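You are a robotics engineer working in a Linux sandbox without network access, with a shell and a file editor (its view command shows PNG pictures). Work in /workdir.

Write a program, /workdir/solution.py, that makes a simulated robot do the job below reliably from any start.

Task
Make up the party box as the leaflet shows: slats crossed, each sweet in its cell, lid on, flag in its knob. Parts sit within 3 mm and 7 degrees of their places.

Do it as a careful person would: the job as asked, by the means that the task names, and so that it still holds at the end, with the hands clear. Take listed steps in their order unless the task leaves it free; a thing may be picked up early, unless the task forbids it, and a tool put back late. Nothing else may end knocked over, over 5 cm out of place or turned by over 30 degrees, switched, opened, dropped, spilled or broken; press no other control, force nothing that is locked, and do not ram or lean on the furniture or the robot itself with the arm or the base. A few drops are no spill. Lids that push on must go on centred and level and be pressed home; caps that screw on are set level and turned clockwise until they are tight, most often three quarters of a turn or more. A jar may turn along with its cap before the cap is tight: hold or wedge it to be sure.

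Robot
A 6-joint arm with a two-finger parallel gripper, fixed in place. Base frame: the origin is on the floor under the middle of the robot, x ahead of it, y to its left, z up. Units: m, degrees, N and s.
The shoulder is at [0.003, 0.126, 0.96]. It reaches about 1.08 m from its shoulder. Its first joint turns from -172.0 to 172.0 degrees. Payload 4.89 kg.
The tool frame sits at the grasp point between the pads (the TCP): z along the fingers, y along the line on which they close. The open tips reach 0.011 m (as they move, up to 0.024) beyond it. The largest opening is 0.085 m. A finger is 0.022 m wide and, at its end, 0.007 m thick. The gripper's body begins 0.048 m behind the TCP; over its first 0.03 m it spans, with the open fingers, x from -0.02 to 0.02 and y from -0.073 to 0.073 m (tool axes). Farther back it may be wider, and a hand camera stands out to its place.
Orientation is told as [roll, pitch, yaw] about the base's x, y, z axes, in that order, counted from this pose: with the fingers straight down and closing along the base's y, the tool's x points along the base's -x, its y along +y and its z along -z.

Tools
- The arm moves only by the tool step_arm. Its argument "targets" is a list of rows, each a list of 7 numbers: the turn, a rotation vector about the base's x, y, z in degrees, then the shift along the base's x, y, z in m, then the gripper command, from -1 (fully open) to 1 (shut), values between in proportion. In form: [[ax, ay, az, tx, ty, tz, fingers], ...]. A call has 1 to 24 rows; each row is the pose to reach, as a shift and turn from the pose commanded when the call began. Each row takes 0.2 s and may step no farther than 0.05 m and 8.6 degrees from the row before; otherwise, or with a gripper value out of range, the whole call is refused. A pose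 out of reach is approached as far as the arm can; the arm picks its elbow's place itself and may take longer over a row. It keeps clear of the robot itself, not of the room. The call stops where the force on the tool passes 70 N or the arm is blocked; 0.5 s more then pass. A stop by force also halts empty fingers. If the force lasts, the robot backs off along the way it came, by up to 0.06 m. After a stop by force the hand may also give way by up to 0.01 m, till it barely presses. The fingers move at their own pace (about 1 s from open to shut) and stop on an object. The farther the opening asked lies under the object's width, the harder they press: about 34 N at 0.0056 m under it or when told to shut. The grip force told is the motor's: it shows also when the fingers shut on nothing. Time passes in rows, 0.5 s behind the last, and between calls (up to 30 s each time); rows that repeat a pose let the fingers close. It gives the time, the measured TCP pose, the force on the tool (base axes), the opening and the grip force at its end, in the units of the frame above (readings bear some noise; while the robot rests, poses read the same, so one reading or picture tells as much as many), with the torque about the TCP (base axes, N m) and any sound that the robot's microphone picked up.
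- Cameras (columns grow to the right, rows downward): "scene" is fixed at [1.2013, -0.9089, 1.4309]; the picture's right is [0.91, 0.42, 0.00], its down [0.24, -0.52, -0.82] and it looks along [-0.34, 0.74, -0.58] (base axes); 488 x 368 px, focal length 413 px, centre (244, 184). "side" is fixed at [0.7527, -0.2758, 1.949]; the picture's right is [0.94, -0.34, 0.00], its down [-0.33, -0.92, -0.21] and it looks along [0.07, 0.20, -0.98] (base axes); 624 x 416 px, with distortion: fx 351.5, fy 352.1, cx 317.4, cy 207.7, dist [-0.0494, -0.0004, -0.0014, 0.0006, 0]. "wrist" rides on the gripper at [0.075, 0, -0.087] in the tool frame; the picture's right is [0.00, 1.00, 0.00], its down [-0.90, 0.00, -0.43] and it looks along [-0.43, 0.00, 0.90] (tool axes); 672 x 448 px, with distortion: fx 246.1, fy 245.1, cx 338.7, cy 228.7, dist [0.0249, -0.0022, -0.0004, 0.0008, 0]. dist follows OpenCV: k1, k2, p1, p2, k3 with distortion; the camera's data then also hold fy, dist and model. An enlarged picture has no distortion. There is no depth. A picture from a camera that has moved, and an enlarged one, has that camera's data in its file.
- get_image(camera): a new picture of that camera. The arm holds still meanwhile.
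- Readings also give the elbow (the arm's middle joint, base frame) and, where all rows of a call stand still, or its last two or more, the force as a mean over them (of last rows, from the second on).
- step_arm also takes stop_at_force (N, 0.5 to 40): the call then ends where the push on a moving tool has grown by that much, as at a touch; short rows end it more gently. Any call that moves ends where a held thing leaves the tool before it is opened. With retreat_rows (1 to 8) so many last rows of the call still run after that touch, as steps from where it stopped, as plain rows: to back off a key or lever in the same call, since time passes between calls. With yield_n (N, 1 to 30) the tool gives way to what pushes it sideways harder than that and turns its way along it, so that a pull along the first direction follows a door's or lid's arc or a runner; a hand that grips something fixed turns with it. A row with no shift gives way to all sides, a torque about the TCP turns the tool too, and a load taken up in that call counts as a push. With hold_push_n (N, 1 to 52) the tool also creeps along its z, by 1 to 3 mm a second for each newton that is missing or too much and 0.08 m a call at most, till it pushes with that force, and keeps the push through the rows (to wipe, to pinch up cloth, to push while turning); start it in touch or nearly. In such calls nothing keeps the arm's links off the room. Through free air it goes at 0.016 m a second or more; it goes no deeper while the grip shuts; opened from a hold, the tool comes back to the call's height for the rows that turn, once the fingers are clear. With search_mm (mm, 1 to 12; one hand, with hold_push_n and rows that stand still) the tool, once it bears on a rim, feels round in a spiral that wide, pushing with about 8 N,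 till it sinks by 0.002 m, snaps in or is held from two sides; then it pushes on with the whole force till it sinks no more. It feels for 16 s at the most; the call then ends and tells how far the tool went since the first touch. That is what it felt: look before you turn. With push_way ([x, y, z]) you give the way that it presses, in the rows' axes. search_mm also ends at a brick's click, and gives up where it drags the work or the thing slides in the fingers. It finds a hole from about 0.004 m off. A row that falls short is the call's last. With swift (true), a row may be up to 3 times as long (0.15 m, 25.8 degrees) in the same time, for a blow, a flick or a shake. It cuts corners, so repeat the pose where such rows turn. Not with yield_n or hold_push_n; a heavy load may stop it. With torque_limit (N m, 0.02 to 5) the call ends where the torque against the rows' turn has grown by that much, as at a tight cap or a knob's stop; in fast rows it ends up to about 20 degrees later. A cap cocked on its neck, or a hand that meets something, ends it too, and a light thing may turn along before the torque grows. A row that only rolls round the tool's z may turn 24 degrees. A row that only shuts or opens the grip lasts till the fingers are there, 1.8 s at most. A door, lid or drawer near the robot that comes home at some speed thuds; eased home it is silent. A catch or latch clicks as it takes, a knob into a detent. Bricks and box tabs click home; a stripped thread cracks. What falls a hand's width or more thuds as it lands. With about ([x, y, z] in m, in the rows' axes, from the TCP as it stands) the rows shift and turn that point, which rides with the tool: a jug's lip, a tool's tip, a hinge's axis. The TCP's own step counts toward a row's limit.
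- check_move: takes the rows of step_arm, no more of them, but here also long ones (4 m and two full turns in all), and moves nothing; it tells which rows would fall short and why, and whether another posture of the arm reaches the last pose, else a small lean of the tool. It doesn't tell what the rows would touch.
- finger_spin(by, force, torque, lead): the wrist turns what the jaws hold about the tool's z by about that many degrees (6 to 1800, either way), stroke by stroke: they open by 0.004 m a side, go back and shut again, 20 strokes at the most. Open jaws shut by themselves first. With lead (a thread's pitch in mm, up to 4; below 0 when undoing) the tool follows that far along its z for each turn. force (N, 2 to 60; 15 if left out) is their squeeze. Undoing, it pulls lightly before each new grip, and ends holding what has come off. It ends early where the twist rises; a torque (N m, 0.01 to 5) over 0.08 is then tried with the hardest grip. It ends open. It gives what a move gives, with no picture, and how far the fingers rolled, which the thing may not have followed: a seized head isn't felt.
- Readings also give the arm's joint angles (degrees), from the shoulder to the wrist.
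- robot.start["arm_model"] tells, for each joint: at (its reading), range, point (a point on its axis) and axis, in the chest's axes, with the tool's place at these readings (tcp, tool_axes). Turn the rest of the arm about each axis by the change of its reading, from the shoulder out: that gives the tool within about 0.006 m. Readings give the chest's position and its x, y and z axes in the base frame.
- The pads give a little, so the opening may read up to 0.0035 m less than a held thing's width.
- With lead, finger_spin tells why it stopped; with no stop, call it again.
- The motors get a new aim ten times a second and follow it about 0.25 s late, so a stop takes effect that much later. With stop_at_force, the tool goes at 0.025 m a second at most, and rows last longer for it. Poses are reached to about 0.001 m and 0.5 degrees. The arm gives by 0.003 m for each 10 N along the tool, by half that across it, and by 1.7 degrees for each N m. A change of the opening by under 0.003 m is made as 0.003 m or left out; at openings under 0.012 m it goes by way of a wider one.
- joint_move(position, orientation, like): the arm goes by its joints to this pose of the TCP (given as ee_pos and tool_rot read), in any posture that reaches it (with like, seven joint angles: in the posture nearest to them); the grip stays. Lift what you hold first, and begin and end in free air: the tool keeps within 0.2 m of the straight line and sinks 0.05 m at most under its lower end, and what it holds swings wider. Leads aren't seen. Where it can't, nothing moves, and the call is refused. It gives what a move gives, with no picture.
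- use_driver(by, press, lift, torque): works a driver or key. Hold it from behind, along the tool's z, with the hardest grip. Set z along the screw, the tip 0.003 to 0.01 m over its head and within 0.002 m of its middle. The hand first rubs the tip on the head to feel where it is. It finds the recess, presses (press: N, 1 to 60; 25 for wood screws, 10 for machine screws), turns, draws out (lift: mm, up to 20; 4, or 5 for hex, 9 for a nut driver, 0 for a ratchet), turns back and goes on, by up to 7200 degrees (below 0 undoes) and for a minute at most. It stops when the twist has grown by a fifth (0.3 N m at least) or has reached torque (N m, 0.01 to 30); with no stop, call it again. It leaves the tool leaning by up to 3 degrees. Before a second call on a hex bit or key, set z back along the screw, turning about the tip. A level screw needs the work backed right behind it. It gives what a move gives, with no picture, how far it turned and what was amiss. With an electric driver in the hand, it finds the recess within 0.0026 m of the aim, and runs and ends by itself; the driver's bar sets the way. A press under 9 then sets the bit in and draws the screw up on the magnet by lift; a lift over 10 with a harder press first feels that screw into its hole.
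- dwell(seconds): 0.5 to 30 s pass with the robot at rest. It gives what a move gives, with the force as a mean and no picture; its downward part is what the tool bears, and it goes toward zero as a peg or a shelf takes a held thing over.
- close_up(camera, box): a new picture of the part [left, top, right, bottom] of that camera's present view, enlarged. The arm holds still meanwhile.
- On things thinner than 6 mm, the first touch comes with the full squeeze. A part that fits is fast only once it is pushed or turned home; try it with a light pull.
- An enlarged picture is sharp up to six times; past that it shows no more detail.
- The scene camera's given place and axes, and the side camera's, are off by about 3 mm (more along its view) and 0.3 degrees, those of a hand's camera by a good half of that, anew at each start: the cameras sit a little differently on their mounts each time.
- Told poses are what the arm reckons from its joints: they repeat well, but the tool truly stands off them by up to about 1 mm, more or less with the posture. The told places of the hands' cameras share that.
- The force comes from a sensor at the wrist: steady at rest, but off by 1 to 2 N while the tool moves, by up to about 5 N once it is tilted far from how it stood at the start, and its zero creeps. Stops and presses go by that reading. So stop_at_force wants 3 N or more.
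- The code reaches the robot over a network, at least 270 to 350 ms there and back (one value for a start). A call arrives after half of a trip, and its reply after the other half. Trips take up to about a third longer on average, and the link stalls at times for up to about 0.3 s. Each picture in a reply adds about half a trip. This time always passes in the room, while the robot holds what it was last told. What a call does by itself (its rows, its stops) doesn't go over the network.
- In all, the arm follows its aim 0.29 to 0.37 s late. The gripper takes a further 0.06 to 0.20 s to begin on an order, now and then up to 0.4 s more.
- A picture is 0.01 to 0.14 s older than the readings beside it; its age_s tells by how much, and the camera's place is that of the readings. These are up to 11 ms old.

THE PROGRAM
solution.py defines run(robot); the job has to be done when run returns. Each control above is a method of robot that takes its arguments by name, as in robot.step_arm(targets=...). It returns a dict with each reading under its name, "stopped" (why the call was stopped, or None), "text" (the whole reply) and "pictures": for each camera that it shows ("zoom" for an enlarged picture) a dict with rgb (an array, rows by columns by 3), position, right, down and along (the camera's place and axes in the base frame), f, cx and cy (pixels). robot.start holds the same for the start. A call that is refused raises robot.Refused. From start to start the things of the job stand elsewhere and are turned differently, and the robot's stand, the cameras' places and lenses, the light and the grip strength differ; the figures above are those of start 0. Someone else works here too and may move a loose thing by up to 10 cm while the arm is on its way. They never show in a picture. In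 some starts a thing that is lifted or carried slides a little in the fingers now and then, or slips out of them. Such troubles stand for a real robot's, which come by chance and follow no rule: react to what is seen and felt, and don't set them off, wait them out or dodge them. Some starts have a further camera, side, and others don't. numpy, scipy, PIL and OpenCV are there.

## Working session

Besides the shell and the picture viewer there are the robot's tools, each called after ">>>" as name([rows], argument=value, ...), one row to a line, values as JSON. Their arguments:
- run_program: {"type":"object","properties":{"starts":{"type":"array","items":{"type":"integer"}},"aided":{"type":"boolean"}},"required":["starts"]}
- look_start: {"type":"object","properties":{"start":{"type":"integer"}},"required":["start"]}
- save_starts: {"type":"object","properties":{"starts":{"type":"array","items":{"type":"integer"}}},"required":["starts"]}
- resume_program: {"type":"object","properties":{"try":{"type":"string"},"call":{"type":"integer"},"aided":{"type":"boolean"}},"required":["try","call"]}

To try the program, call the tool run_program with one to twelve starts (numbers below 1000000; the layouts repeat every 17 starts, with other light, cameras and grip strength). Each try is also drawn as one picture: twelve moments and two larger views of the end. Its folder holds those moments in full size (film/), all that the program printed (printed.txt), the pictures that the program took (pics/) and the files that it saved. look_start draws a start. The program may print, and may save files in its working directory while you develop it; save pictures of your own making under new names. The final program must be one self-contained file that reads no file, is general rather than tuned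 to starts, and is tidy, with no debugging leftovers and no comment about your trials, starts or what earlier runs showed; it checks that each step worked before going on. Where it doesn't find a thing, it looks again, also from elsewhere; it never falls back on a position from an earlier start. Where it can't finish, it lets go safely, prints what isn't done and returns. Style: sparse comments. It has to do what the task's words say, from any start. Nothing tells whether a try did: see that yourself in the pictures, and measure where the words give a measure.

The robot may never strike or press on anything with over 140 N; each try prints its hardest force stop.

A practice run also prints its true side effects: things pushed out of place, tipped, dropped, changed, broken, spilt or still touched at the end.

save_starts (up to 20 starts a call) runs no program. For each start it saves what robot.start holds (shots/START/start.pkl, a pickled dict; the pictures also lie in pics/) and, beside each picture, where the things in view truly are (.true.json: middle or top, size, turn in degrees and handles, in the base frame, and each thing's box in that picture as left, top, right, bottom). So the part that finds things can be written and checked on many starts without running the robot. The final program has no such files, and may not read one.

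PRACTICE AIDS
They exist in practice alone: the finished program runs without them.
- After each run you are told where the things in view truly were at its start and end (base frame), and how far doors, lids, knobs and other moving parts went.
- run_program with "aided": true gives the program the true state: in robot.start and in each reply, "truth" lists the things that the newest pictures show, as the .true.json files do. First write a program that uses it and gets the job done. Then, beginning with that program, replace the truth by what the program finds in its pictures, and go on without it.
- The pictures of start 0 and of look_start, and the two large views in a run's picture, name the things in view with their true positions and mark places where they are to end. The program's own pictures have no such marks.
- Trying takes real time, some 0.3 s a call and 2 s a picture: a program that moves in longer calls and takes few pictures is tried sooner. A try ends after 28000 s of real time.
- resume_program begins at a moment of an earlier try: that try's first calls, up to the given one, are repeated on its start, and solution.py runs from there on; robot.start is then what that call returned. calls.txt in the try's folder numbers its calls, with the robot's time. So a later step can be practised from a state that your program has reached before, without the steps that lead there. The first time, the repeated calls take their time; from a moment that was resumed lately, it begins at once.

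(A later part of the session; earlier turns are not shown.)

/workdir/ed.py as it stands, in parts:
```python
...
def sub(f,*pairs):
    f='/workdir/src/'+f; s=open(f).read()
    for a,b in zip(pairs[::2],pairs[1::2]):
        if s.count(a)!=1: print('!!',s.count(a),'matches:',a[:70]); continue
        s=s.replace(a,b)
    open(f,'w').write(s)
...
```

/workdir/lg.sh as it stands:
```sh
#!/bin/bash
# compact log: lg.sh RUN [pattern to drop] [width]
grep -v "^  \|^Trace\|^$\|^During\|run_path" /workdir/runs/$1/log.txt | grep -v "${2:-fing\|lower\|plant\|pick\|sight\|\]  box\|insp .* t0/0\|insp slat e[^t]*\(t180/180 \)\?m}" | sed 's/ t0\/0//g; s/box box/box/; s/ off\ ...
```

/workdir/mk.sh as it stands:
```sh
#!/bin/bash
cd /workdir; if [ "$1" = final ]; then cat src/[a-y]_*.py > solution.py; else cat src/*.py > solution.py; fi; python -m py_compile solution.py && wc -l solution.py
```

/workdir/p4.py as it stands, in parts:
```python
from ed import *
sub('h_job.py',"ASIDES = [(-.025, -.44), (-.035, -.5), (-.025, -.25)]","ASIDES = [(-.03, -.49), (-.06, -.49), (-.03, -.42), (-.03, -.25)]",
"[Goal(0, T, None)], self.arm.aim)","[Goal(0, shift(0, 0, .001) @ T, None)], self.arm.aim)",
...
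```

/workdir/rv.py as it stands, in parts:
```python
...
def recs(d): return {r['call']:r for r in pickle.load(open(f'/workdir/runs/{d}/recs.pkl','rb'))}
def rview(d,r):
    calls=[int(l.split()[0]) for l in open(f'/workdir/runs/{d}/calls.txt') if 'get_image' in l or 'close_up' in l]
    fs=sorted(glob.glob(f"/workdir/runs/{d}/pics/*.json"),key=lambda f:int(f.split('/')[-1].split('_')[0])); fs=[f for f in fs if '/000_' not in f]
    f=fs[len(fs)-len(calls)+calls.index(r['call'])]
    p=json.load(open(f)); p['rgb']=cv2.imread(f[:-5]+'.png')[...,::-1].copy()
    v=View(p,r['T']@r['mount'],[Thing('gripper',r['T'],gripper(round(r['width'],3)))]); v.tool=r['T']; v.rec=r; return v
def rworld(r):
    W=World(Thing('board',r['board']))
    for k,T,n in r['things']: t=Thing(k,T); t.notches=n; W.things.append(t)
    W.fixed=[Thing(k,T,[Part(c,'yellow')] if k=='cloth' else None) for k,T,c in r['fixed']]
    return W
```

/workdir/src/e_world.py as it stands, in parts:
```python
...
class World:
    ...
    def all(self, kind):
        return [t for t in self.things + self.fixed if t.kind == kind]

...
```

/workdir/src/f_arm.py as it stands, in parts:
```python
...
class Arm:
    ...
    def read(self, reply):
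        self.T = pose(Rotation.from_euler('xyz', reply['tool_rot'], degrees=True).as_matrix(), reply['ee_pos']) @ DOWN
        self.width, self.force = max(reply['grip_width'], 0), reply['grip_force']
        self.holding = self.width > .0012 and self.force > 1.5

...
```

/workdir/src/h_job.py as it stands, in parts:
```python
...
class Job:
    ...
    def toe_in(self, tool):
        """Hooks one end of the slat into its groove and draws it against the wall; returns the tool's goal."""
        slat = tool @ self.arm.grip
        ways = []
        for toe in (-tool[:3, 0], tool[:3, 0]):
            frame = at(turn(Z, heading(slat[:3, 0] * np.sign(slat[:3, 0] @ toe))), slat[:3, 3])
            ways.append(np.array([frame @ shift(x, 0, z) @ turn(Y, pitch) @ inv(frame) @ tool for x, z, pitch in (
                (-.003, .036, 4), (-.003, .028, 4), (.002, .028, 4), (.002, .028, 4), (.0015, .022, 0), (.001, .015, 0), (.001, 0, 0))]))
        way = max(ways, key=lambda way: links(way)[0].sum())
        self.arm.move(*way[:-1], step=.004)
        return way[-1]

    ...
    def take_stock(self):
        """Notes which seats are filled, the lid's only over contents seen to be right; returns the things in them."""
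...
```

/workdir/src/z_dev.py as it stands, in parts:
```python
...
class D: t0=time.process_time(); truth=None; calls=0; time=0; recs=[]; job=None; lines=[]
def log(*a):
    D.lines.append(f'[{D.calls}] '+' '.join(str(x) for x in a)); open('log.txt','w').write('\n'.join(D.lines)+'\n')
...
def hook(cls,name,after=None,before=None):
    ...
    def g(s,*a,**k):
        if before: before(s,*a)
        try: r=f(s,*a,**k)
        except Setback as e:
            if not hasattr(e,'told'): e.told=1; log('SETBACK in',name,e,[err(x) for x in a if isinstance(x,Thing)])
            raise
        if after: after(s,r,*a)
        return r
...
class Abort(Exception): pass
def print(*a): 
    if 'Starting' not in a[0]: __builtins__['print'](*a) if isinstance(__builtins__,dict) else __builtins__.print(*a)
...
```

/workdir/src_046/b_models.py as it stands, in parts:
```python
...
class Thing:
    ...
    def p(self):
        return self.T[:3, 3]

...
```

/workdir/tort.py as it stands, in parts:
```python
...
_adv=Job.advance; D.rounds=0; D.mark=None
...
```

View /workdir/v/a.png

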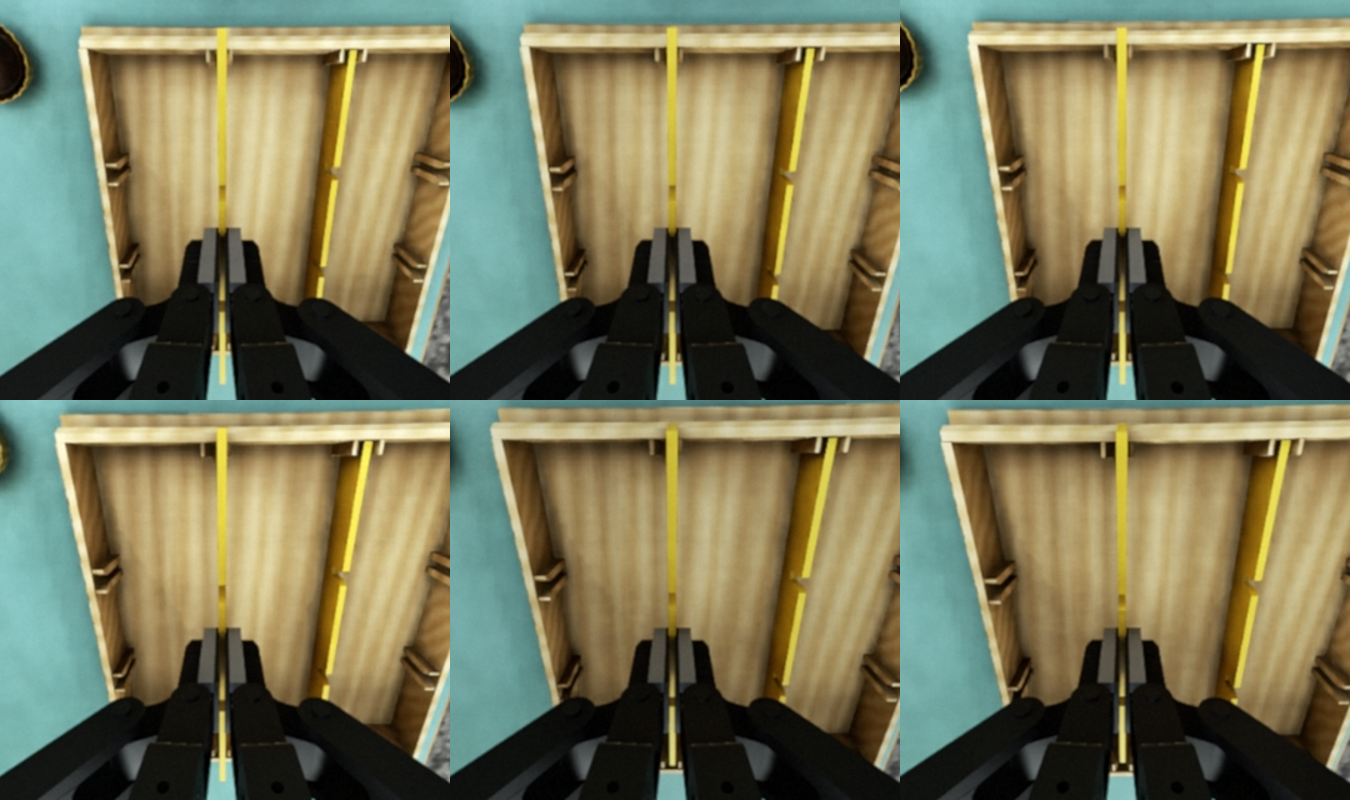

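View /workdir/v/b.png

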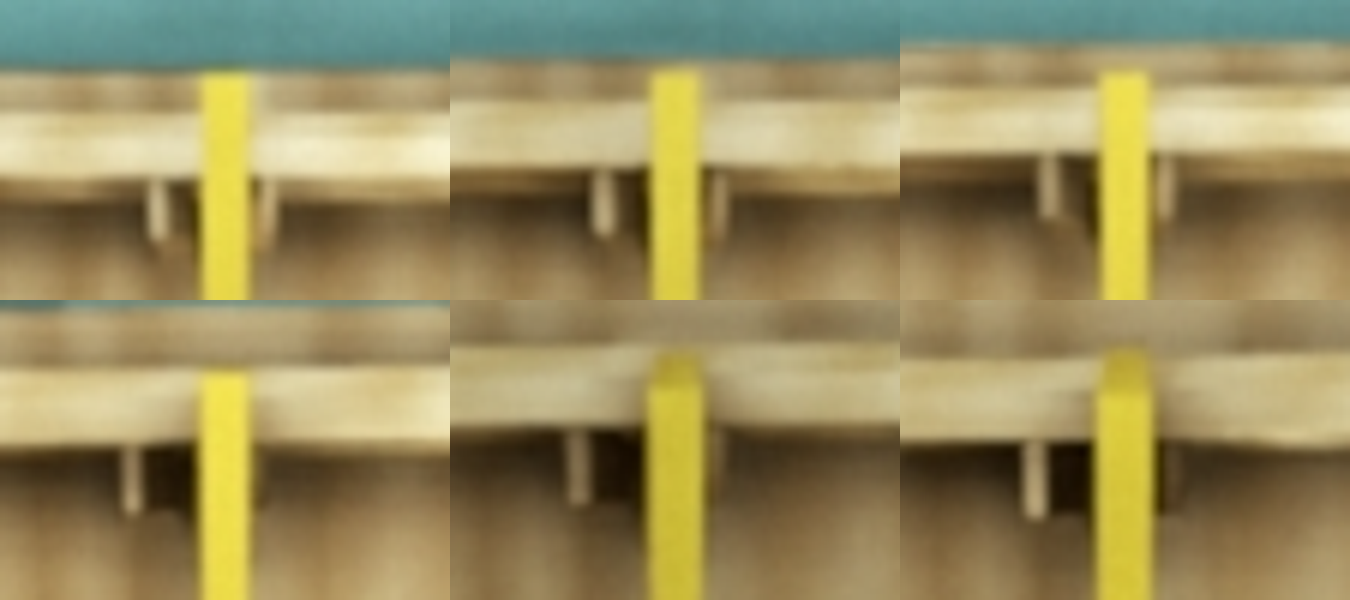

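```bash
cd /workdir && cp -r src src_054 && python - <<'E'
from ed import *
sub('h_job.py','(-.003, .036, 4), (-.003, .028, 4), (.002, .028, 4)','(-.0015, .036, 4), (-.0015, .028, 4), (.002, .028, 4)')
E
cat tort.py; cat tt.sh; cat stress.sh
```

```text
# torture: after the job's step is done, takes the thing out again and drops it at random
_adv=Job.advance; D.rounds=0; D.mark=None
def adv(s):
    W=s.world; seated=s.take_stock()
    ready=W.done>=set(range(UPTO+1))
    if ready or D.mark is None and FIRST:
        if D.mark: log('ROUND',D.rounds,'ok: backs',getattr(D,'backs',0)-D.mark[0],'t %.0f'%(D.time-D.mark[1]))
        if D.rounds>=ROUNDS: raise Abort()
        rng=np.random.default_rng(SALT+D.rounds+int(s.robot.start["pictures"]["scene"]["rgb"].sum()))
        n=PICK[rng.integers(len(PICK))]; t=seated[n] or [x for x in W.all(SEATS[n][0]) if x not in seated][0]
        if not t.inspected: s.inspect(t)
        p=s.plan_for(t,'seat',{n}) or s.plan_for(t,'move',{n})
        s.grip(t,p.grasp); s.lift(); A=s.arm
        D.rounds+=1; D.mark=(getattr(D,'backs',0),D.time); W.done.discard(n); s.reviewed&=n>12
        for _ in range(50):
            far=rng.random()<.5; b=W.one('box').p; q=b[:2]+rng.uniform(-1,1,2)*.11 if not far else apply(W.board.T,np.array([rng.uniform(-.13,.1),rng.uniform(-.38,.38),0]))[:2]
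            T=shift(*(q-(A.aim@A.grip)[:2,3]),.015)@A.aim@turn(Z,rng.uniform(-30,30))
            for dz in (0,.02,.04,.06):
                if room(W,(shift(0,0,dz)@T)[None],A.width+.012,[t],(t,A.grip))[0]>.01: break
            else: continue
            s.travel(shift(0,0,dz)@T); break
        log('INJECT drop',t.kind,(A.T@A.grip)[:3,3].round(3)); A.load=None; A.fingers(A.width+.012); raise Setback('dropped')
    return _adv(s)
Job.advance=adv; MAXBACK=24; FIRST=True
#!/bin/bash
# tt.sh "UPTO=..; PICK=..": torture build for whole starts
cd /workdir; ./mk.sh; cat tort.py >> solution.py; echo "$1" >> solution.py; python -c "import runpy; runpy.run_path('solution.py')"; date
#!/bin/bash
cd /workdir; ./mk.sh; echo "DROP=$1; MAXBACK=${2:-20}; SALT=${3:-0}" >> solution.py; python -c "import runpy; runpy.run_path('solution.py')"; date
```

```bash
cd /workdir && python - <<'E'
s=open('tort.py').read()
s=s.replace("    W=s.world; seated=s.take_stock()\n","    W=s.world; seated=s.take_stock()\n    if D.rounds>=len(SEQ): \n        if D.mark and W.done>=set(range(SEQ[-1][0]+1)): log('ROUND',D.rounds,'ok: backs',getattr(D,'backs',0)-D.mark[0],'t %.0f'%(D.time-D.mark[1])); D.mark=None\n        return _adv(s)\n    UPTO,PICK=SEQ[D.rounds]\n")
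s=s.replace("        if D.rounds>=ROUNDS: raise Abort()\n","")
open('tort.py','w').write(s)
E
./tt.sh "SEQ=[(12,[10]),(12,[4,5,6,7]),(12,[11,12]),(12,[8,9]),(12,[10]),(13,[13]),(13,[13]),(13,[13])]; SALT=0; FIRST=False; MAXBACK=30"
```

```text
1865 solution.py
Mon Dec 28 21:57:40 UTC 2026
```

>>> run_program(starts=[47,46,39,35], aided=true)

```text
start 47: the program ran to its end; ended at 4444 s after 1444 calls; force stops 0; side effects: sweets morango0 broken; picture: runs/055_start47/film.png
truly, at the start (base frame, m): divider slat middle [0.86, 0.215, 0.764], turned -180.0 degrees; divider slat middle [0.86, 0.255, 0.764], turned -180.0 degrees; divider slat middle [0.86, 0.295, 0.764], turned -180.0 degrees; divider slat middle [0.86, 0.335, 0.764], turned -180.0 degrees; chocolate sweet middle [1.047, 0.089, 0.769], turned 86.0 degrees; chocolate sweet middle [0.92, 0.145, 0.769], turned 90.0 degrees; chocolate sweet middle [0.786, -0.001, 0.769], turned 46.0 degrees; chocolate sweet middle [1.094, -0.216, 0.756], turned -89.0 degrees; coconut sweet middle [0.981, 0.082, 0.769], turned -89.0 degrees; coconut sweet middle [0.784, 0.087, 0.769], turned -79.0 degrees; peanut fudge middle [0.899, 0.058, 0.768], turned 2.0 degrees; peanut fudge middle [0.749, 0.171, 0.768], turned -94.0 degrees; strawberry sweet middle [0.788, 0.396, 0.757], turned -29.0 degrees; window lid middle [0.878, -0.418, 0.785], turned -78.0 degrees; little flag middle [0.81, -0.242, 0.794], turned 90.0 degrees; sweets leaflet middle [0.606, -0.092, 0.873], turned 90.0 degrees
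truly, at the end (base frame, m): divider slat middle [0.954, -0.079, 0.77], turned 90.0 degrees; divider slat middle [0.898, -0.079, 0.77], turned -91.0 degrees; divider slat middle [0.925, -0.107, 0.77], turned 180.0 degrees; divider slat middle [0.926, -0.051, 0.77], turned 180.0 degrees; chocolate sweet middle [0.985, -0.023, 0.775], turned 90.0 degrees; chocolate sweet middle [0.87, -0.135, 0.775], turned 116.0 degrees; chocolate sweet middle [0.871, -0.022, 0.775], turned 48.0 degrees; chocolate sweet middle [0.983, -0.132, 0.775], turned -59.0 degrees; coconut sweet middle [0.983, -0.079, 0.775], turned 29.0 degrees; coconut sweet middle [0.871, -0.078, 0.775], turned -105.0 degrees; peanut fudge middle [0.927, -0.024, 0.774], turned 42.0 degrees; peanut fudge middle [0.925, -0.135, 0.774], turned -148.0 degrees; strawberry sweet middle [0.959, -0.124, 0.799], turned -113.0 degrees; window lid middle [0.878, -0.418, 0.785], turned -78.0 degrees; little flag middle [0.81, -0.244, 0.794], turned 90.0 degrees; sweets board middle [0.885, -0.08, 0.754], turned 90.0 degrees

start 46: the program ran to its end; ended at 3573 s after 1261 calls; force stops 0; side effects: none; picture: runs/055_start46/film.png
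truly, at the start (base frame, m): divider slat middle [0.86, 0.165, 0.764], turned 180.0 degrees; divider slat middle [0.86, 0.205, 0.764], turned 180.0 degrees; divider slat middle [0.86, 0.245, 0.764], turned 180.0 degrees; divider slat middle [0.86, 0.285, 0.764], turned 180.0 degrees; chocolate sweet middle [1.072, -0.046, 0.757], turned 99.0 degrees; chocolate sweet middle [0.908, 0.125, 0.769], turned 101.0 degrees; chocolate sweet middle [0.78, -0.045, 0.769], turned 29.0 degrees; chocolate sweet middle [1.002, -0.422, 0.769], turned -40.0 degrees; coconut sweet middle [1.094, 0.044, 0.757], turned 166.0 degrees; coconut sweet middle [0.864, 0.024, 0.769], turned 125.0 degrees; peanut fudge middle [0.92, 0.025, 0.768], turned 90.0 degrees; peanut fudge middle [0.748, 0.102, 0.768], turned -143.0 degrees; strawberry sweet middle [0.85, 0.095, 0.769], turned 90.0 degrees; window lid middle [0.85, -0.45, 0.785], turned 90.0 degrees; little flag middle [0.81, -0.293, 0.794], turned 90.0 degrees; yellow t-shirt middle [0.612, 0.246, 0.772], its own corners (two of the hem, then the upper outer ends) [[0.691, 0.25, 0.741], [0.619, 0.242, 0.741], [0.563, 0.344, 0.741], [0.667, 0.169, 0.741]], the middle of its top edge [0.528, 0.269, 0.745], 20% lying open
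truly, at the end (base frame, m): divider slat middle [0.9, -0.128, 0.77], turned -90.0 degrees; divider slat middle [0.957, -0.128, 0.77], turned -90.0 degrees; divider slat middle [0.928, -0.156, 0.77], turned -180.0 degrees; divider slat middle [0.928, -0.1, 0.77], turned -180.0 degrees; chocolate sweet middle [0.985, -0.071, 0.775], turned 89.0 degrees; chocolate sweet middle [0.87, -0.072, 0.775], turned 103.0 degrees; chocolate sweet middle [0.872, -0.184, 0.775], turned -11.0 degrees; chocolate sweet middle [0.983, -0.184, 0.775], turned -34.0 degrees; coconut sweet middle [0.984, -0.128, 0.775], turned -52.0 degrees; coconut sweet middle [0.872, -0.128, 0.775], turned 75.0 degrees; peanut fudge middle [0.927, -0.072, 0.774], turned 146.0 degrees; peanut fudge middle [0.928, -0.184, 0.774], turned -146.0 degrees; strawberry sweet middle [0.929, -0.127, 0.775], turned -30.0 degrees; window lid middle [0.927, -0.127, 0.791], turned 0.0 degrees; little flag middle [0.927, -0.128, 0.849], turned 90.0 degrees; sweets leaflet middle [0.607, -0.133, 0.873], turned 90.0 degrees
The party box is made up.

start 39: the program did not end by itself; ended at 21767 s after 5702 calls; force stops 0; side effects: sweets brigadeiro0 is still touched; picture: runs/055_start39/film.png
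truly, at the start (base frame, m): divider slat middle [0.71, 0.065, 0.764], turned -180.0 degrees; divider slat middle [0.71, 0.105, 0.764], turned -180.0 degrees; divider slat middle [0.71, 0.145, 0.764], turned -180.0 degrees; divider slat middle [0.71, 0.185, 0.764], turned -180.0 degrees; chocolate sweet middle [0.918, -0.014, 0.757], turned -20.0 degrees; chocolate sweet middle [0.761, -0.055, 0.769], turned -62.0 degrees; chocolate sweet middle [0.678, -0.055, 0.769], turned 1.0 degrees; chocolate sweet middle [0.944, -0.27, 0.756], turned -58.0 degrees; coconut sweet middle [0.936, -0.152, 0.756], turned -147.0 degrees; coconut sweet middle [0.625, -0.154, 0.769], turned 164.0 degrees; peanut fudge middle [0.72, 0.006, 0.768], turned 2.0 degrees; peanut fudge middle [0.642, 0.026, 0.768], turned -92.0 degrees; strawberry sweet middle [0.705, 0.259, 0.757], turned -139.0 degrees; window lid middle [0.738, -0.585, 0.785], turned 2.0 degrees; little flag middle [0.66, -0.392, 0.794], turned 90.0 degrees; sweets leaflet middle [0.456, -0.213, 0.873], turned 90.0 degrees
truly, at the end (base frame, m): divider slat middle [0.807, -0.229, 0.77], turned -90.0 degrees; divider slat middle [0.749, -0.229, 0.77], turned -90.0 degrees; divider slat middle [0.778, -0.2, 0.77], turned 180.0 degrees; divider slat middle [0.778, -0.257, 0.77], turned 180.0 degrees; chocolate sweet middle [0.804, 0.011, 0.768], turned 72.0 degrees; chocolate sweet middle [0.721, -0.286, 0.775], turned -105.0 degrees; chocolate sweet middle [0.722, -0.173, 0.775], turned -27.0 degrees; chocolate sweet middle [0.834, -0.285, 0.775], turned -102.0 degrees; coconut sweet middle [0.723, -0.229, 0.775], turned -16.0 degrees; coconut sweet middle [0.834, -0.229, 0.775], turned 101.0 degrees; peanut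 fudge middle [0.778, -0.285, 0.774], turned 8.0 degrees; peanut fudge middle [0.778, -0.173, 0.774], turned -132.0 degrees; strawberry sweet middle [0.777, -0.229, 0.775], turned -80.0 degrees; window lid middle [0.738, -0.585, 0.785], turned 2.0 degrees; little flag middle [0.66, -0.394, 0.794], turned 90.0 degrees; sweets box middle [0.778, -0.229, 0.768], turned 90.0 degrees

start 35: the program ran to its end; ended at 3676 s after 1115 calls; force stops 0; side effects: none; picture: runs/055_start35/film.png
truly, at the start (base frame, m): divider slat middle [0.76, 0.115, 0.764], turned 180.0 degrees; divider slat middle [0.76, 0.155, 0.764], turned 180.0 degrees; divider slat middle [0.76, 0.195, 0.764], turned 180.0 degrees; divider slat middle [0.76, 0.235, 0.764], turned 180.0 degrees; chocolate sweet middle [0.981, 0.054, 0.757], turned -83.0 degrees; chocolate sweet middle [0.747, 0.308, 0.757], turned 112.0 degrees; chocolate sweet middle [0.682, -0.086, 0.769], turned 12.0 degrees; chocolate sweet middle [0.815, -0.327, 0.769], turned -124.0 degrees; coconut sweet middle [0.975, -0.101, 0.757], turned 178.0 degrees; coconut sweet middle [0.766, 0.028, 0.769], turned 95.0 degrees; peanut fudge middle [0.83, -0.032, 0.768], turned 71.0 degrees; peanut fudge middle [0.68, 0.045, 0.768], turned 90.0 degrees; strawberry sweet middle [0.661, -0.02, 0.769], turned -3.0 degrees; window lid middle [0.797, -0.508, 0.785], turned 29.0 degrees; little flag middle [0.71, -0.343, 0.794], turned 90.0 degrees; sweets leaflet middle [0.51, -0.18, 0.873], turned 90.0 degrees
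truly, at the end (base frame, m): divider slat middle [0.856, -0.179, 0.77], turned -90.0 degrees; divider slat middle [0.798, -0.179, 0.77], turned -90.0 degrees; divider slat middle [0.827, -0.207, 0.77], turned 180.0 degrees; divider slat middle [0.827, -0.151, 0.77], turned 180.0 degrees; chocolate sweet middle [0.771, -0.234, 0.775], turned -3.0 degrees; chocolate sweet middle [0.771, -0.123, 0.775], turned 139.0 degrees; chocolate sweet middle [0.883, -0.235, 0.775], turned -16.0 degrees; chocolate sweet middle [0.883, -0.124, 0.775], turned -151.0 degrees; coconut sweet middle [0.772, -0.178, 0.775], turned 178.0 degrees; coconut sweet middle [0.883, -0.179, 0.775], turned 26.0 degrees; peanut fudge middle [0.83, -0.032, 0.768], turned 71.0 degrees; peanut fudge middle [0.68, 0.045, 0.768], turned 90.0 degrees; strawberry sweet middle [0.661, -0.019, 0.769], turned -4.0 degrees; window lid middle [0.797, -0.508, 0.785], turned 29.0 degrees; little flag middle [0.71, -0.344, 0.794], turned 90.0 degrees; sweets box middle [0.827, -0.179, 0.768], turned 90.0 degrees
```

```bash
cd /workdir; for s in 47 46 39 35; do echo "--- $s"; grep -c . runs/055_start$s/log.txt; grep "ROUND\|INJECT\|END" runs/055_start$s/log.txt | cut -c1-100; done
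```

```text
--- 47
390
[450] INJECT drop strawberry [ 0.939 -0.184  0.838]
[819] ROUND 1 ok: backs 10 t 1161
[831] INJECT drop chocolate [ 0.789 -0.332  0.839]
[892] ROUND 2 ok: backs 1 t 184
[904] INJECT drop fudge [ 0.848 -0.061  0.838]
[1024] ROUND 3 ok: backs 3 t 403
[1036] INJECT drop coconut [ 0.958 -0.167  0.838]
[1107] ROUND 4 ok: backs 1 t 204
[1141] ROUND 4 ok: backs 2 t 316
[1150] INJECT drop strawberry [ 0.953 -0.134  0.838]
[1444] END [0, 1, 2, 4, 6, 7, 8, 9, 11, 12] t 4444.1 cpu 1559
--- 46
359
[404] INJECT drop strawberry [ 0.919 -0.058  0.837]
[514] ROUND 1 ok: backs 2 t 323
[525] INJECT drop chocolate [ 0.907 -0.204  0.839]
[564] ROUND 2 ok: backs 1 t 113
[576] INJECT drop fudge [ 0.962 -0.074  0.838]
[649] ROUND 3 ok: backs 1 t 203
[661] INJECT drop coconut [ 0.851 -0.258  0.838]
[726] ROUND 4 ok: backs 1 t 197
[740] INJECT drop strawberry [ 0.905 -0.126  0.837]
[1056] ROUND 5 ok: backs 7 t 1083
[1063] INJECT drop lid [ 0.853 -0.18   0.862]
[1119] ROUND 6 ok: backs 2 t 169
[1126] INJECT drop lid [0.868 0.157 0.822]
[1170] ROUND 7 ok: backs 1 t 135
[1177] INJECT drop lid [0.782 0.064 0.822]
[1220] ROUND 8 ok: backs 1 t 126
[1261] END [0, 1, 2, 3, 4, 5, 6, 7, 8, 9, 10, 11, 12, 13, 14] t 3572.6 cpu 822
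--- 39
1857
[412] INJECT drop strawberry [ 0.769 -0.227  0.837]
[455] ROUND 1 ok: backs 1 t 140
[462] INJECT drop chocolate [ 0.76  -0.036  0.838]
--- 35
262
[1115] END [0, 1, 2, 3, 4, 5, 6, 7] t 3675.2 cpu 1073
```

```bash
cd /workdir && ./lg.sh 055_start35 | sed 's/SETBACK in/SB/' | cut -c1-150 | sed -n '1,200p' | tail -n +12 | head -70
```

```text
[207] == chocolate [0.747 0.308 0.757] T0 -> 6 [ 0.771 -0.122  0.797] yaw -115,-90 c1.7
[231]  insp choco e-0.3,-0.0,0.1 t112/108 m0.64 
[231] == chocolate [0.981 0.054 0.757] T112 -> None [0.774 0.161 0.769] yaw 2,82 tilt 4,4 c3.0
[246]  insp choco e-0.6,-0.5,0.9 t112/108 m0.79 
[246] == chocolate [0.774 0.161 0.769] T112 -> None [0.774 0.221 0.772] yaw -98,-100 tilt 36,-64 c9.7
[261] == chocolate [0.774 0.218 0.769] T0 -> 7 [ 0.771 -0.234  0.797] yaw 70,90 c1.7
[285] == coconut [0.766 0.028 0.769] T0 -> 8 [ 0.883 -0.179  0.797] yaw 70,-0 c1.2
[309] == coconut [ 0.974 -0.101  0.757] T0 -> 9 [ 0.771 -0.179  0.799] yaw 0,-0 tilt 8,8 c1.5
[333] == strawberry [ 0.661 -0.02   0.769] T0 -> 10 [ 0.827 -0.178  0.797] yaw 30,-0 c0.9
[341] SB lift the strawberry stayed behind []
[348] SB travel no clear way for the arm []
[356] survey 17 leaf 0.51 | choc 0.71 | coco 0.48 | coco 0.41
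[361] SB inspect_box the coconut is not where it was []
[376] survey 17 leaf 0.51 | choc 0.72 | coco 0.45 | coco 0.49
[381] SB inspect_box the coconut is not where it was []
[398] survey 17 leaf 0.50 | flag 0.70 T8 | choc 0.66 | coco 0.52 | coco 0.46
[408] SB inspect the coconut is not where it was ['cocon e-176.2,23.8,-17.9 t48/0 m0.29']
[425] survey 17 leaf 0.47 | choc 0.68 | coco 0.58 T22 | coco 0.44 T50
[439] == leaflet [ 0.505 -0.18   0.741] T0 -> None [ 0.477 -0.671  0.741] yaw -90,-90 c0.3
[444] SB travel no clear way for the arm []
[444] SB travel no clear way for the arm []
[463] survey 17 leaf 0.50 | choc 0.70 | coco 0.47 | coco 0.42
[468] SB inspect_box the coconut is not where it was []
[484] survey 17 leaf 0.52 | choc 0.71 | coco 0.44 | coco 0.52 T32
[489] SB inspect_box the coconut is not where it was []
[505] survey 17 leaf 0.51 | choc 0.72 | coco 0.45 | coco 0.45
[515] SB inspect the coconut is not where it was ['cocon e-185.3,-46.0,-18.1 m0.37']
[531] survey 17 leaf 0.53 | choc 0.71 | coco 0.51 | coco 0.49 T50
[541] SB inspect the coconut is not where it was ['cocon e-184.8,-55.5,-18.0 m0.36']
[557] survey 17 leaf 0.52 | choc 0.71 | coco 0.55 | coco 0.46 T55
[567] SB inspect the coconut is not where it was ['cocon e-186.0,37.6,-18.3 m0.35']
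[575] SB travel no clear way for the arm []
[582] survey 17 leaf 0.49 | choc 0.71 | coco 0.59 T44 | coco 0.49
[591] SB inspect the coconut is not where it was ['cocon e-230.3,-199.9,-17.9 t46/0 m0.28']
[607] survey 17 leaf 0.53 | choc 0.73 | coco 0.58 | coco 0.51
[617]  insp cocon e-188.0,51.5,-17.9 t53/0 m0.55 
[622] SB inspect the coconut is not where it was ['cocon e-187.6,175.3,-18.2 m0.32']
[638] survey 17 leaf 0.50 | choc 0.74 | coco 0.57 T55 | coco 0.49
[643] SB inspect_box the coconut is not where it was []
[659] survey 17 leaf 0.50 | choc 0.69 | coco 0.57 | coco 0.45
[664] SB inspect_box the coconut is not where it was []
[680] survey 17 leaf 0.51 | flag 0.69 T8 | choc 0.66 | coco 0.45 T56 | coco 0.58
[690]  insp cocon e-188.4,52.0,-17.7 t51/0 m0.53 
[696] SB inspect the coconut is not where it was ['cocon e-319.9,-205.1,-0.5 t41/0 m0.25']
[713] survey 17 leaf 0.51 | flag 0.67 T8 | choc 0.66 | coco 0.55 | coco 0.52
[723]  insp cocon e-188.3,47.2,-17.9 t46/0 m0.48 
[728] SB inspect the coconut is not where it was ['cocon e-184.7,-187.1,-18.1 m0.33']
[744] survey 17 leaf 0.50 | choc 0.70 | coco 0.57 | coco 0.54
[754] SB inspect the coconut is not where it was ['cocon e-183.7,47.9,-17.7 m0.36']
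[770] survey 17 leaf 0.50 | choc 0.73 | coco 0.59 | coco 0.55
[784] == leaflet [ 0.501 -0.18   0.741] T0 -> None [ 0.477 -0.671  0.741] yaw -90,-90 c0.4
[789] SB travel no clear way for the arm []
[789] SB travel no clear way for the arm []
[799] SB travel no clear way for the arm []
[807] survey 17 leaf 0.54 | choc 0.72 | coco 0.47 | coco 0.43
[812] SB inspect_box the coconut is not where it was []
[829] survey 17 leaf 0.53 | choc 0.71 | coco 0.48 | coco 0.48
[839]  insp cocon e-194.9,19.7,-17.8 t50/0 m0.44 
[843] == leaflet [ 0.494 -0.18   0.741] T0 -> None [ 0.477 -0.671  0.741] yaw -89,-90 c0.5
[848] SB travel no clear way for the arm []
[848] SB travel no clear way for the arm []
[867] survey 17 leaf 0.55 | choc 0.74 | coco 0.42 | coco 0.41
[872] SB inspect_box the coconut is not where it was []
[888] survey 17 leaf 0.56 | choc 0.71 | coco 0.50 | coco 0.50 T19
[893] SB inspect_box the coconut is not where it was []
[909] survey 17 leaf 0.56 | flag 0.65 T8 | choc 0.65 | coco 0.39 | coco 0.55 T32
[923] == leaflet [ 0.488 -0.18   0.741] T0 -> None [ 0.477 -0.671  0.741] yaw -89,-90 c0.3
[928] SB travel no clear way for the arm []
[928] SB travel no clear way for the arm []
[947] survey 17 leaf 0.54 | flag 0.69 T8 | choc 0.62 | coco 0.50 | coco 0.49
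```

```bash
cd /workdir && grep -n "INJECT drop chocolate" runs/055_start39/log.txt; awk '/INJECT drop chocolate/{f=1} f' runs/055_start39/log.txt | head -40 | cut -c1-170
```

```text
139:[462] INJECT drop chocolate [ 0.76  -0.036  0.838]
[462] INJECT drop chocolate [ 0.76  -0.036  0.838]
[479] survey 17 leaf 0.61 | box 0.91 | lid 0.63 | flag 0.67 | slat 0.69 | slat 0.68 | slat 0.65 | slat 0.62 | choc 0.79 | choc 0.72 | choc 0.72 | choc 0.63 T141 | coco 0.
[484]  box box e0.0,-0.0,0.6 y-0.2 t0/0 m0.91 slat e0.1,-1.0,0.1 y-0.2 t180/180 m0.70 off2:0.0,0.0,0.0 TRUE 0.0,1.0,0.5 slat e1.0,0.1,0.1 y-0.2 t0/0 m0.60 off1:0.0,0.0,0.
[489]  insp choco e2.6,1.7,0.3 t139/137 m0.67 
[489] == chocolate [ 0.76  -0.081  0.769] T139 -> None [ 0.804 -0.049  0.77 ] yaw -14,-94 tilt 0,0 w0.037 c1.1 t=1349
[494]  fing 0.0320 0.038 16.7
[494]  pick choco e2.6,1.7,0.3 t139/137 m0.67 w 0.038 16.7
[497]  lower -0.4 [1.1, 0.3, 0.2]
[504]  insp choco e3.5,-1.3,1.0 t138/137 m0.68 
[504] == chocolate [ 0.804 -0.047  0.769] T138 -> None [ 0.804 -0.009  0.77 ] yaw 102,102 tilt 0,0 w0.037 c0.8 t=1415
[509]  fing 0.0320 0.038 19.3
[509]  pick choco e3.5,-1.3,1.0 t138/137 m0.68 w 0.038 19.3
[512]  lower -0.4 [0.7, 0.2, 0.0]
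[519]  insp choco e3.1,-1.1,0.1 t137/137 m0.66 
[519] == chocolate [ 0.803 -0.009  0.769] T137 -> None [ 0.804 -0.049  0.769] yaw -85,-85 tilt 0,0 w0.037 c0.6 t=1477
[524]  fing 0.0320 0.038 18.9
[524]  pick choco e3.1,-1.1,0.1 t137/137 m0.66 w 0.038 18.9
[527]  lower -0.4 [0.3, 0.8, -0.3]
[534]  insp choco e3.0,-1.3,1.1 t137/137 m0.68 
[534] == chocolate [ 0.805 -0.048  0.769] T137 -> None [ 0.824 -0.029  0.769] yaw 80,80 tilt 0,0 w0.037 c1.1 t=1536
[539]  fing 0.0320 0.0372 13.8
[539]  pick choco e3.0,-1.3,1.1 t137/137 m0.68 w 0.0372 13.8
[542]  lower -0.2 [0.6, 0.5, -0.4]
[549]  insp choco e3.7,-1.0,1.0 t138/137 m0.69 
[549] == chocolate [ 0.825 -0.029  0.769] T138 -> None [0.804 0.011 0.769] yaw -91,-91 tilt 0,0 w0.037 c0.4 t=1599
[554]  fing 0.0320 0.0375 13.3
[554]  pick choco e3.7,-1.0,1.0 t138/137 m0.69 w 0.0375 13.3
[557]  lower -0.4 [-0.5, 0.3, 1.7]
[564]  insp choco e3.2,-1.1,0.2 t138/137 m0.67 
[564] == chocolate [0.804 0.012 0.769] T138 -> None [ 0.824 -0.009  0.769] yaw 95,95 tilt 0,0 w0.037 c0.6 t=1657
[569]  fing 0.0320 0.038 19.5
[569]  pick choco e3.2,-1.1,0.2 t138/137 m0.67 w 0.038 19.5
[572]  lower -0.2 [-0.5, 1.2, 1.5]
[579]  insp choco e3.8,-1.7,1.0 t138/137 m0.68 
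[579] == chocolate [ 0.825 -0.009  0.769] T138 -> None [0.824 0.031 0.77 ] yaw -89,-89 tilt 0,0 w0.037 c0.4 t=1714
[584]  fing 0.0320 0.0375 17.1
[584]  pick choco e3.8,-1.7,1.0 t138/137 m0.68 w 0.0375 17.1
[587]  lower -0.7 [0.4, 0.9, -0.4]
[594]  insp choco e3.6,-1.4,1.2 t136/137 m0.66 
[594] == chocolate [0.825 0.031 0.769] T136 -> None [ 0.804 -0.029  0.769] yaw 89,89 tilt 0,0 w0.037 c0.5 t=1771
```

```bash
cd /workdir && awk '/^\[285\] ==/{f=1} f' runs/055_start35/log.txt | head -22 | cut -c1-330; cat rv.py | head -40; cat t24.py
```

```text
[285] == coconut [0.766 0.028 0.769] T0 -> 8 [ 0.883 -0.179  0.797] yaw 70,-0 tilt 0,0 w0.037 c1.2 t=745
[290]  fing 0.0320 0.0368 15.3
[290]  pick cocon e-0.2,-0.3,0.0 t0/0 m0.71 w 0.0368 15.3
[293]  sight cocon e0.1,0.4,0.2 t0/1 m0.71 d [0. 0. 0.] 0.0 box e0.1,0.6,0.2 y-0.1 t0/0 m0.84
[295]  lower -0.6 [-1.2, 1.0, 0.6]
[297]  fing 0.0260 0.0304 15.9
[304]  box box e0.4,0.3,0.4 y-0.2 t0/0 m0.84 cocon e0.7,1.1,-0.9 t0/0 m0.51 off8:0.2,0.9,-0.7 TRUE 0.0,0.0,0.5
[309]  insp cocon e-0.7,-0.1,0.4 t0/0 m0.62 
[309] == coconut [ 0.974 -0.101  0.757] T0 -> 9 [ 0.771 -0.179  0.799] yaw 0,-0 tilt 8,8 w0.037 c1.5 t=798
[314]  fing 0.0320 0.0368 15.3
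[314]  pick cocon e-0.7,-0.1,0.4 t0/0 m0.62 w 0.0368 15.3
[317]  sight cocon e-0.7,0.6,-0.0 t0/0 m0.62 d [0. 0. 0.] 0.0 box m0.84
[319]  lower -0.5 [-0.9, 0.5, 0.5]
[321]  fing 0.0260 0.0296 12.4
[328]  box box e-0.1,0.5,0.2 y-0.2 t0/0 m0.84 cocon e-0.5,0.7,-0.7 t0/0 m0.43 off9:0.5,1.0,-0.4 TRUE 1.0,1.0,0.5
[333]  insp straw e-0.1,-0.0,0.2 t0/0 m0.74 
[333] == strawberry [ 0.661 -0.02   0.769] T0 -> 10 [ 0.827 -0.178  0.797] yaw 30,-0 tilt 0,0 w0.037 c0.9 t=851
[339]  pick straw e-0.1,-0.0,0.2 t0/0 m0.74 w 0.0364 0.1
[341] SETBACK in lift the strawberry stayed behind []
[348] SETBACK in travel no clear way for the arm []
[356] survey 17 leaf 0.51 | box 0.84 | lid 0.71 | flag 0.76 | slat 0.78 | slat 0.75 | slat 0.73 | slat 0.61 | choc 0.71 | choc 0.69 | choc 0.67 | choc 0.66 | coco 0.48 | coco 0.41 | stra 0.82 | fudg 0.68 | fudg 0.62
[361] SETBACK in inspect_box the coconut is not where it was []
# recorded runs made with the dev harness
from dv import *
def recs(d): return {r['call']:r for r in pickle.load(open(f'/workdir/runs/{d}/recs.pkl','rb'))}
def rview(d,r):
    calls=[int(l.split()[0]) for l in open(f'/workdir/runs/{d}/calls.txt') if 'get_image' in l or 'close_up' in l]
    fs=sorted(glob.glob(f"/workdir/runs/{d}/pics/*.json"),key=lambda f:int(f.split('/')[-1].split('_')[0])); fs=[f for f in fs if '/000_' not in f]
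    f=fs[len(fs)-len(calls)+calls.index(r['call'])]
    p=json.load(open(f)); p['rgb']=cv2.imread(f[:-5]+'.png')[...,::-1].copy()
    v=View(p,r['T']@r['mount'],[Thing('gripper',r['T'],gripper(round(r['width'],3)))]); v.tool=r['T']; v.rec=r; return v
def rworld(r):
    W=World(Thing('board',r['board']))
    for k,T,n in r['things']: t=Thing(k,T); t.notches=n; W.things.append(t)
    W.fixed=[Thing(k,T,[Part(c,'yellow')] if k=='cloth' else None) for k,T,c in r['fixed']]
    return W
from rv import *
import sys
class FakeArm: pass
def job(d,c):
    R=recs(d); r=R[min(x for x in R if x>c)]; W=rworld(r); W.done=set(r['done'])
    J=Job.__new__(Job); J.world=W; J.arm=FakeArm(); J.arm.aim=r['T']; J.home=r['home']; return J
def show(p):
    if not p: return None
    sg=lambda T:np.degrees(np.arcsin(-T[2,0])); put=p.goal.T@inv(p.grasp.grip)
    return f"{p.thing.kind} T{p.thing.tilt:.0f} -> {p.goal.seat if not isinstance(p.goal.seat,np.ndarray) else 'edge'} {p.goal.T[:3,3].round(3)} yaw {split(p.grasp.tool)[5]:.0f},{split(put)[5]:.0f} tilt {sg(p.grasp.tool):.0f},{sg(put):.0f} lean {angle(p.grasp.tool[:3,2],-Z):.0f},{angle(put[:3,2],-Z):.0f} w{p.grasp.width} c{p.cost:.1f}"
if __name__=='__main__':
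    J=job('034_start13',265); W=J.world
    for t in W.all('chocolate'): print(t.p,t.tilt,heading(t.T[:3,2]))
    print(W.one('leaflet').p, J.home[:3,3])
    t=max(W.all('chocolate'),key=lambda t:t.tilt); u=[x for x in W.all('chocolate') if x.p[0]>1.03 and x is not t][0]
    for th in (t,u):
        H=list(holds(th)); tools=np.array([f@shift(0,0,dp-fingertip(w)) for c,f,dp,w,T in H]); ok=links(tools)[0]; print('reach',ok.sum())
        for a in [(0,0)]+ASIDES:
            W.one('leaflet').T=J.home@shift(*a); G=list(grasps(W,th)); print(a,len(G), show(J.leaflet_plan(W.one('leaflet').T)) if 0 else '', show(J.plan_for(th,'seat',{4,5})), show(J.plan_for(th,'move',{4,5})))
    for a in ASIDES:
        W.one('leaflet').T=J.home; print(a,show(J.leaflet_plan(J.home@shift(*a))))
```

```bash
cd /workdir && cat > t40.py <<'E'
from t24 import *
d='055_start35'; R=recs(d); print([c for c in R if 320<c<362])
ims=[]
for c in (326,328,336,341,359,361):
    if c in R:
        v=rview(d,R[c]); ims.append(v.rgb)
        print(c,v.tool[:3,3].round(3))
while len(ims)<6: ims.append(ims[0]*0)
cv2.imwrite('v/a.png',np.vstack([np.hstack(ims[:2]),np.hstack(ims[2:4]),np.hstack(ims[4:])])[...,::-1])
W=rworld(R[359]); print([(t.p.round(3),round(t.tilt)) for t in W.all('coconut')])
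E
python t40.py
```

```text
[325, 328, 330, 333, 335, 341, 344, 346, 348, 349, 351, 354, 356, 358, 361]
328 [ 0.799 -0.179  0.872]
341 [ 0.661 -0.02   0.837]
361 [ 0.803 -0.222  0.859]Traceback (most recent call last):
  File "/workdir/t40.py", line 10, in <module>
    W=rworld(R[359]); print([(t.p.round(3),round(t.tilt)) for t in W.all('coconut')])
             ~^^^^^
KeyError: 359
```

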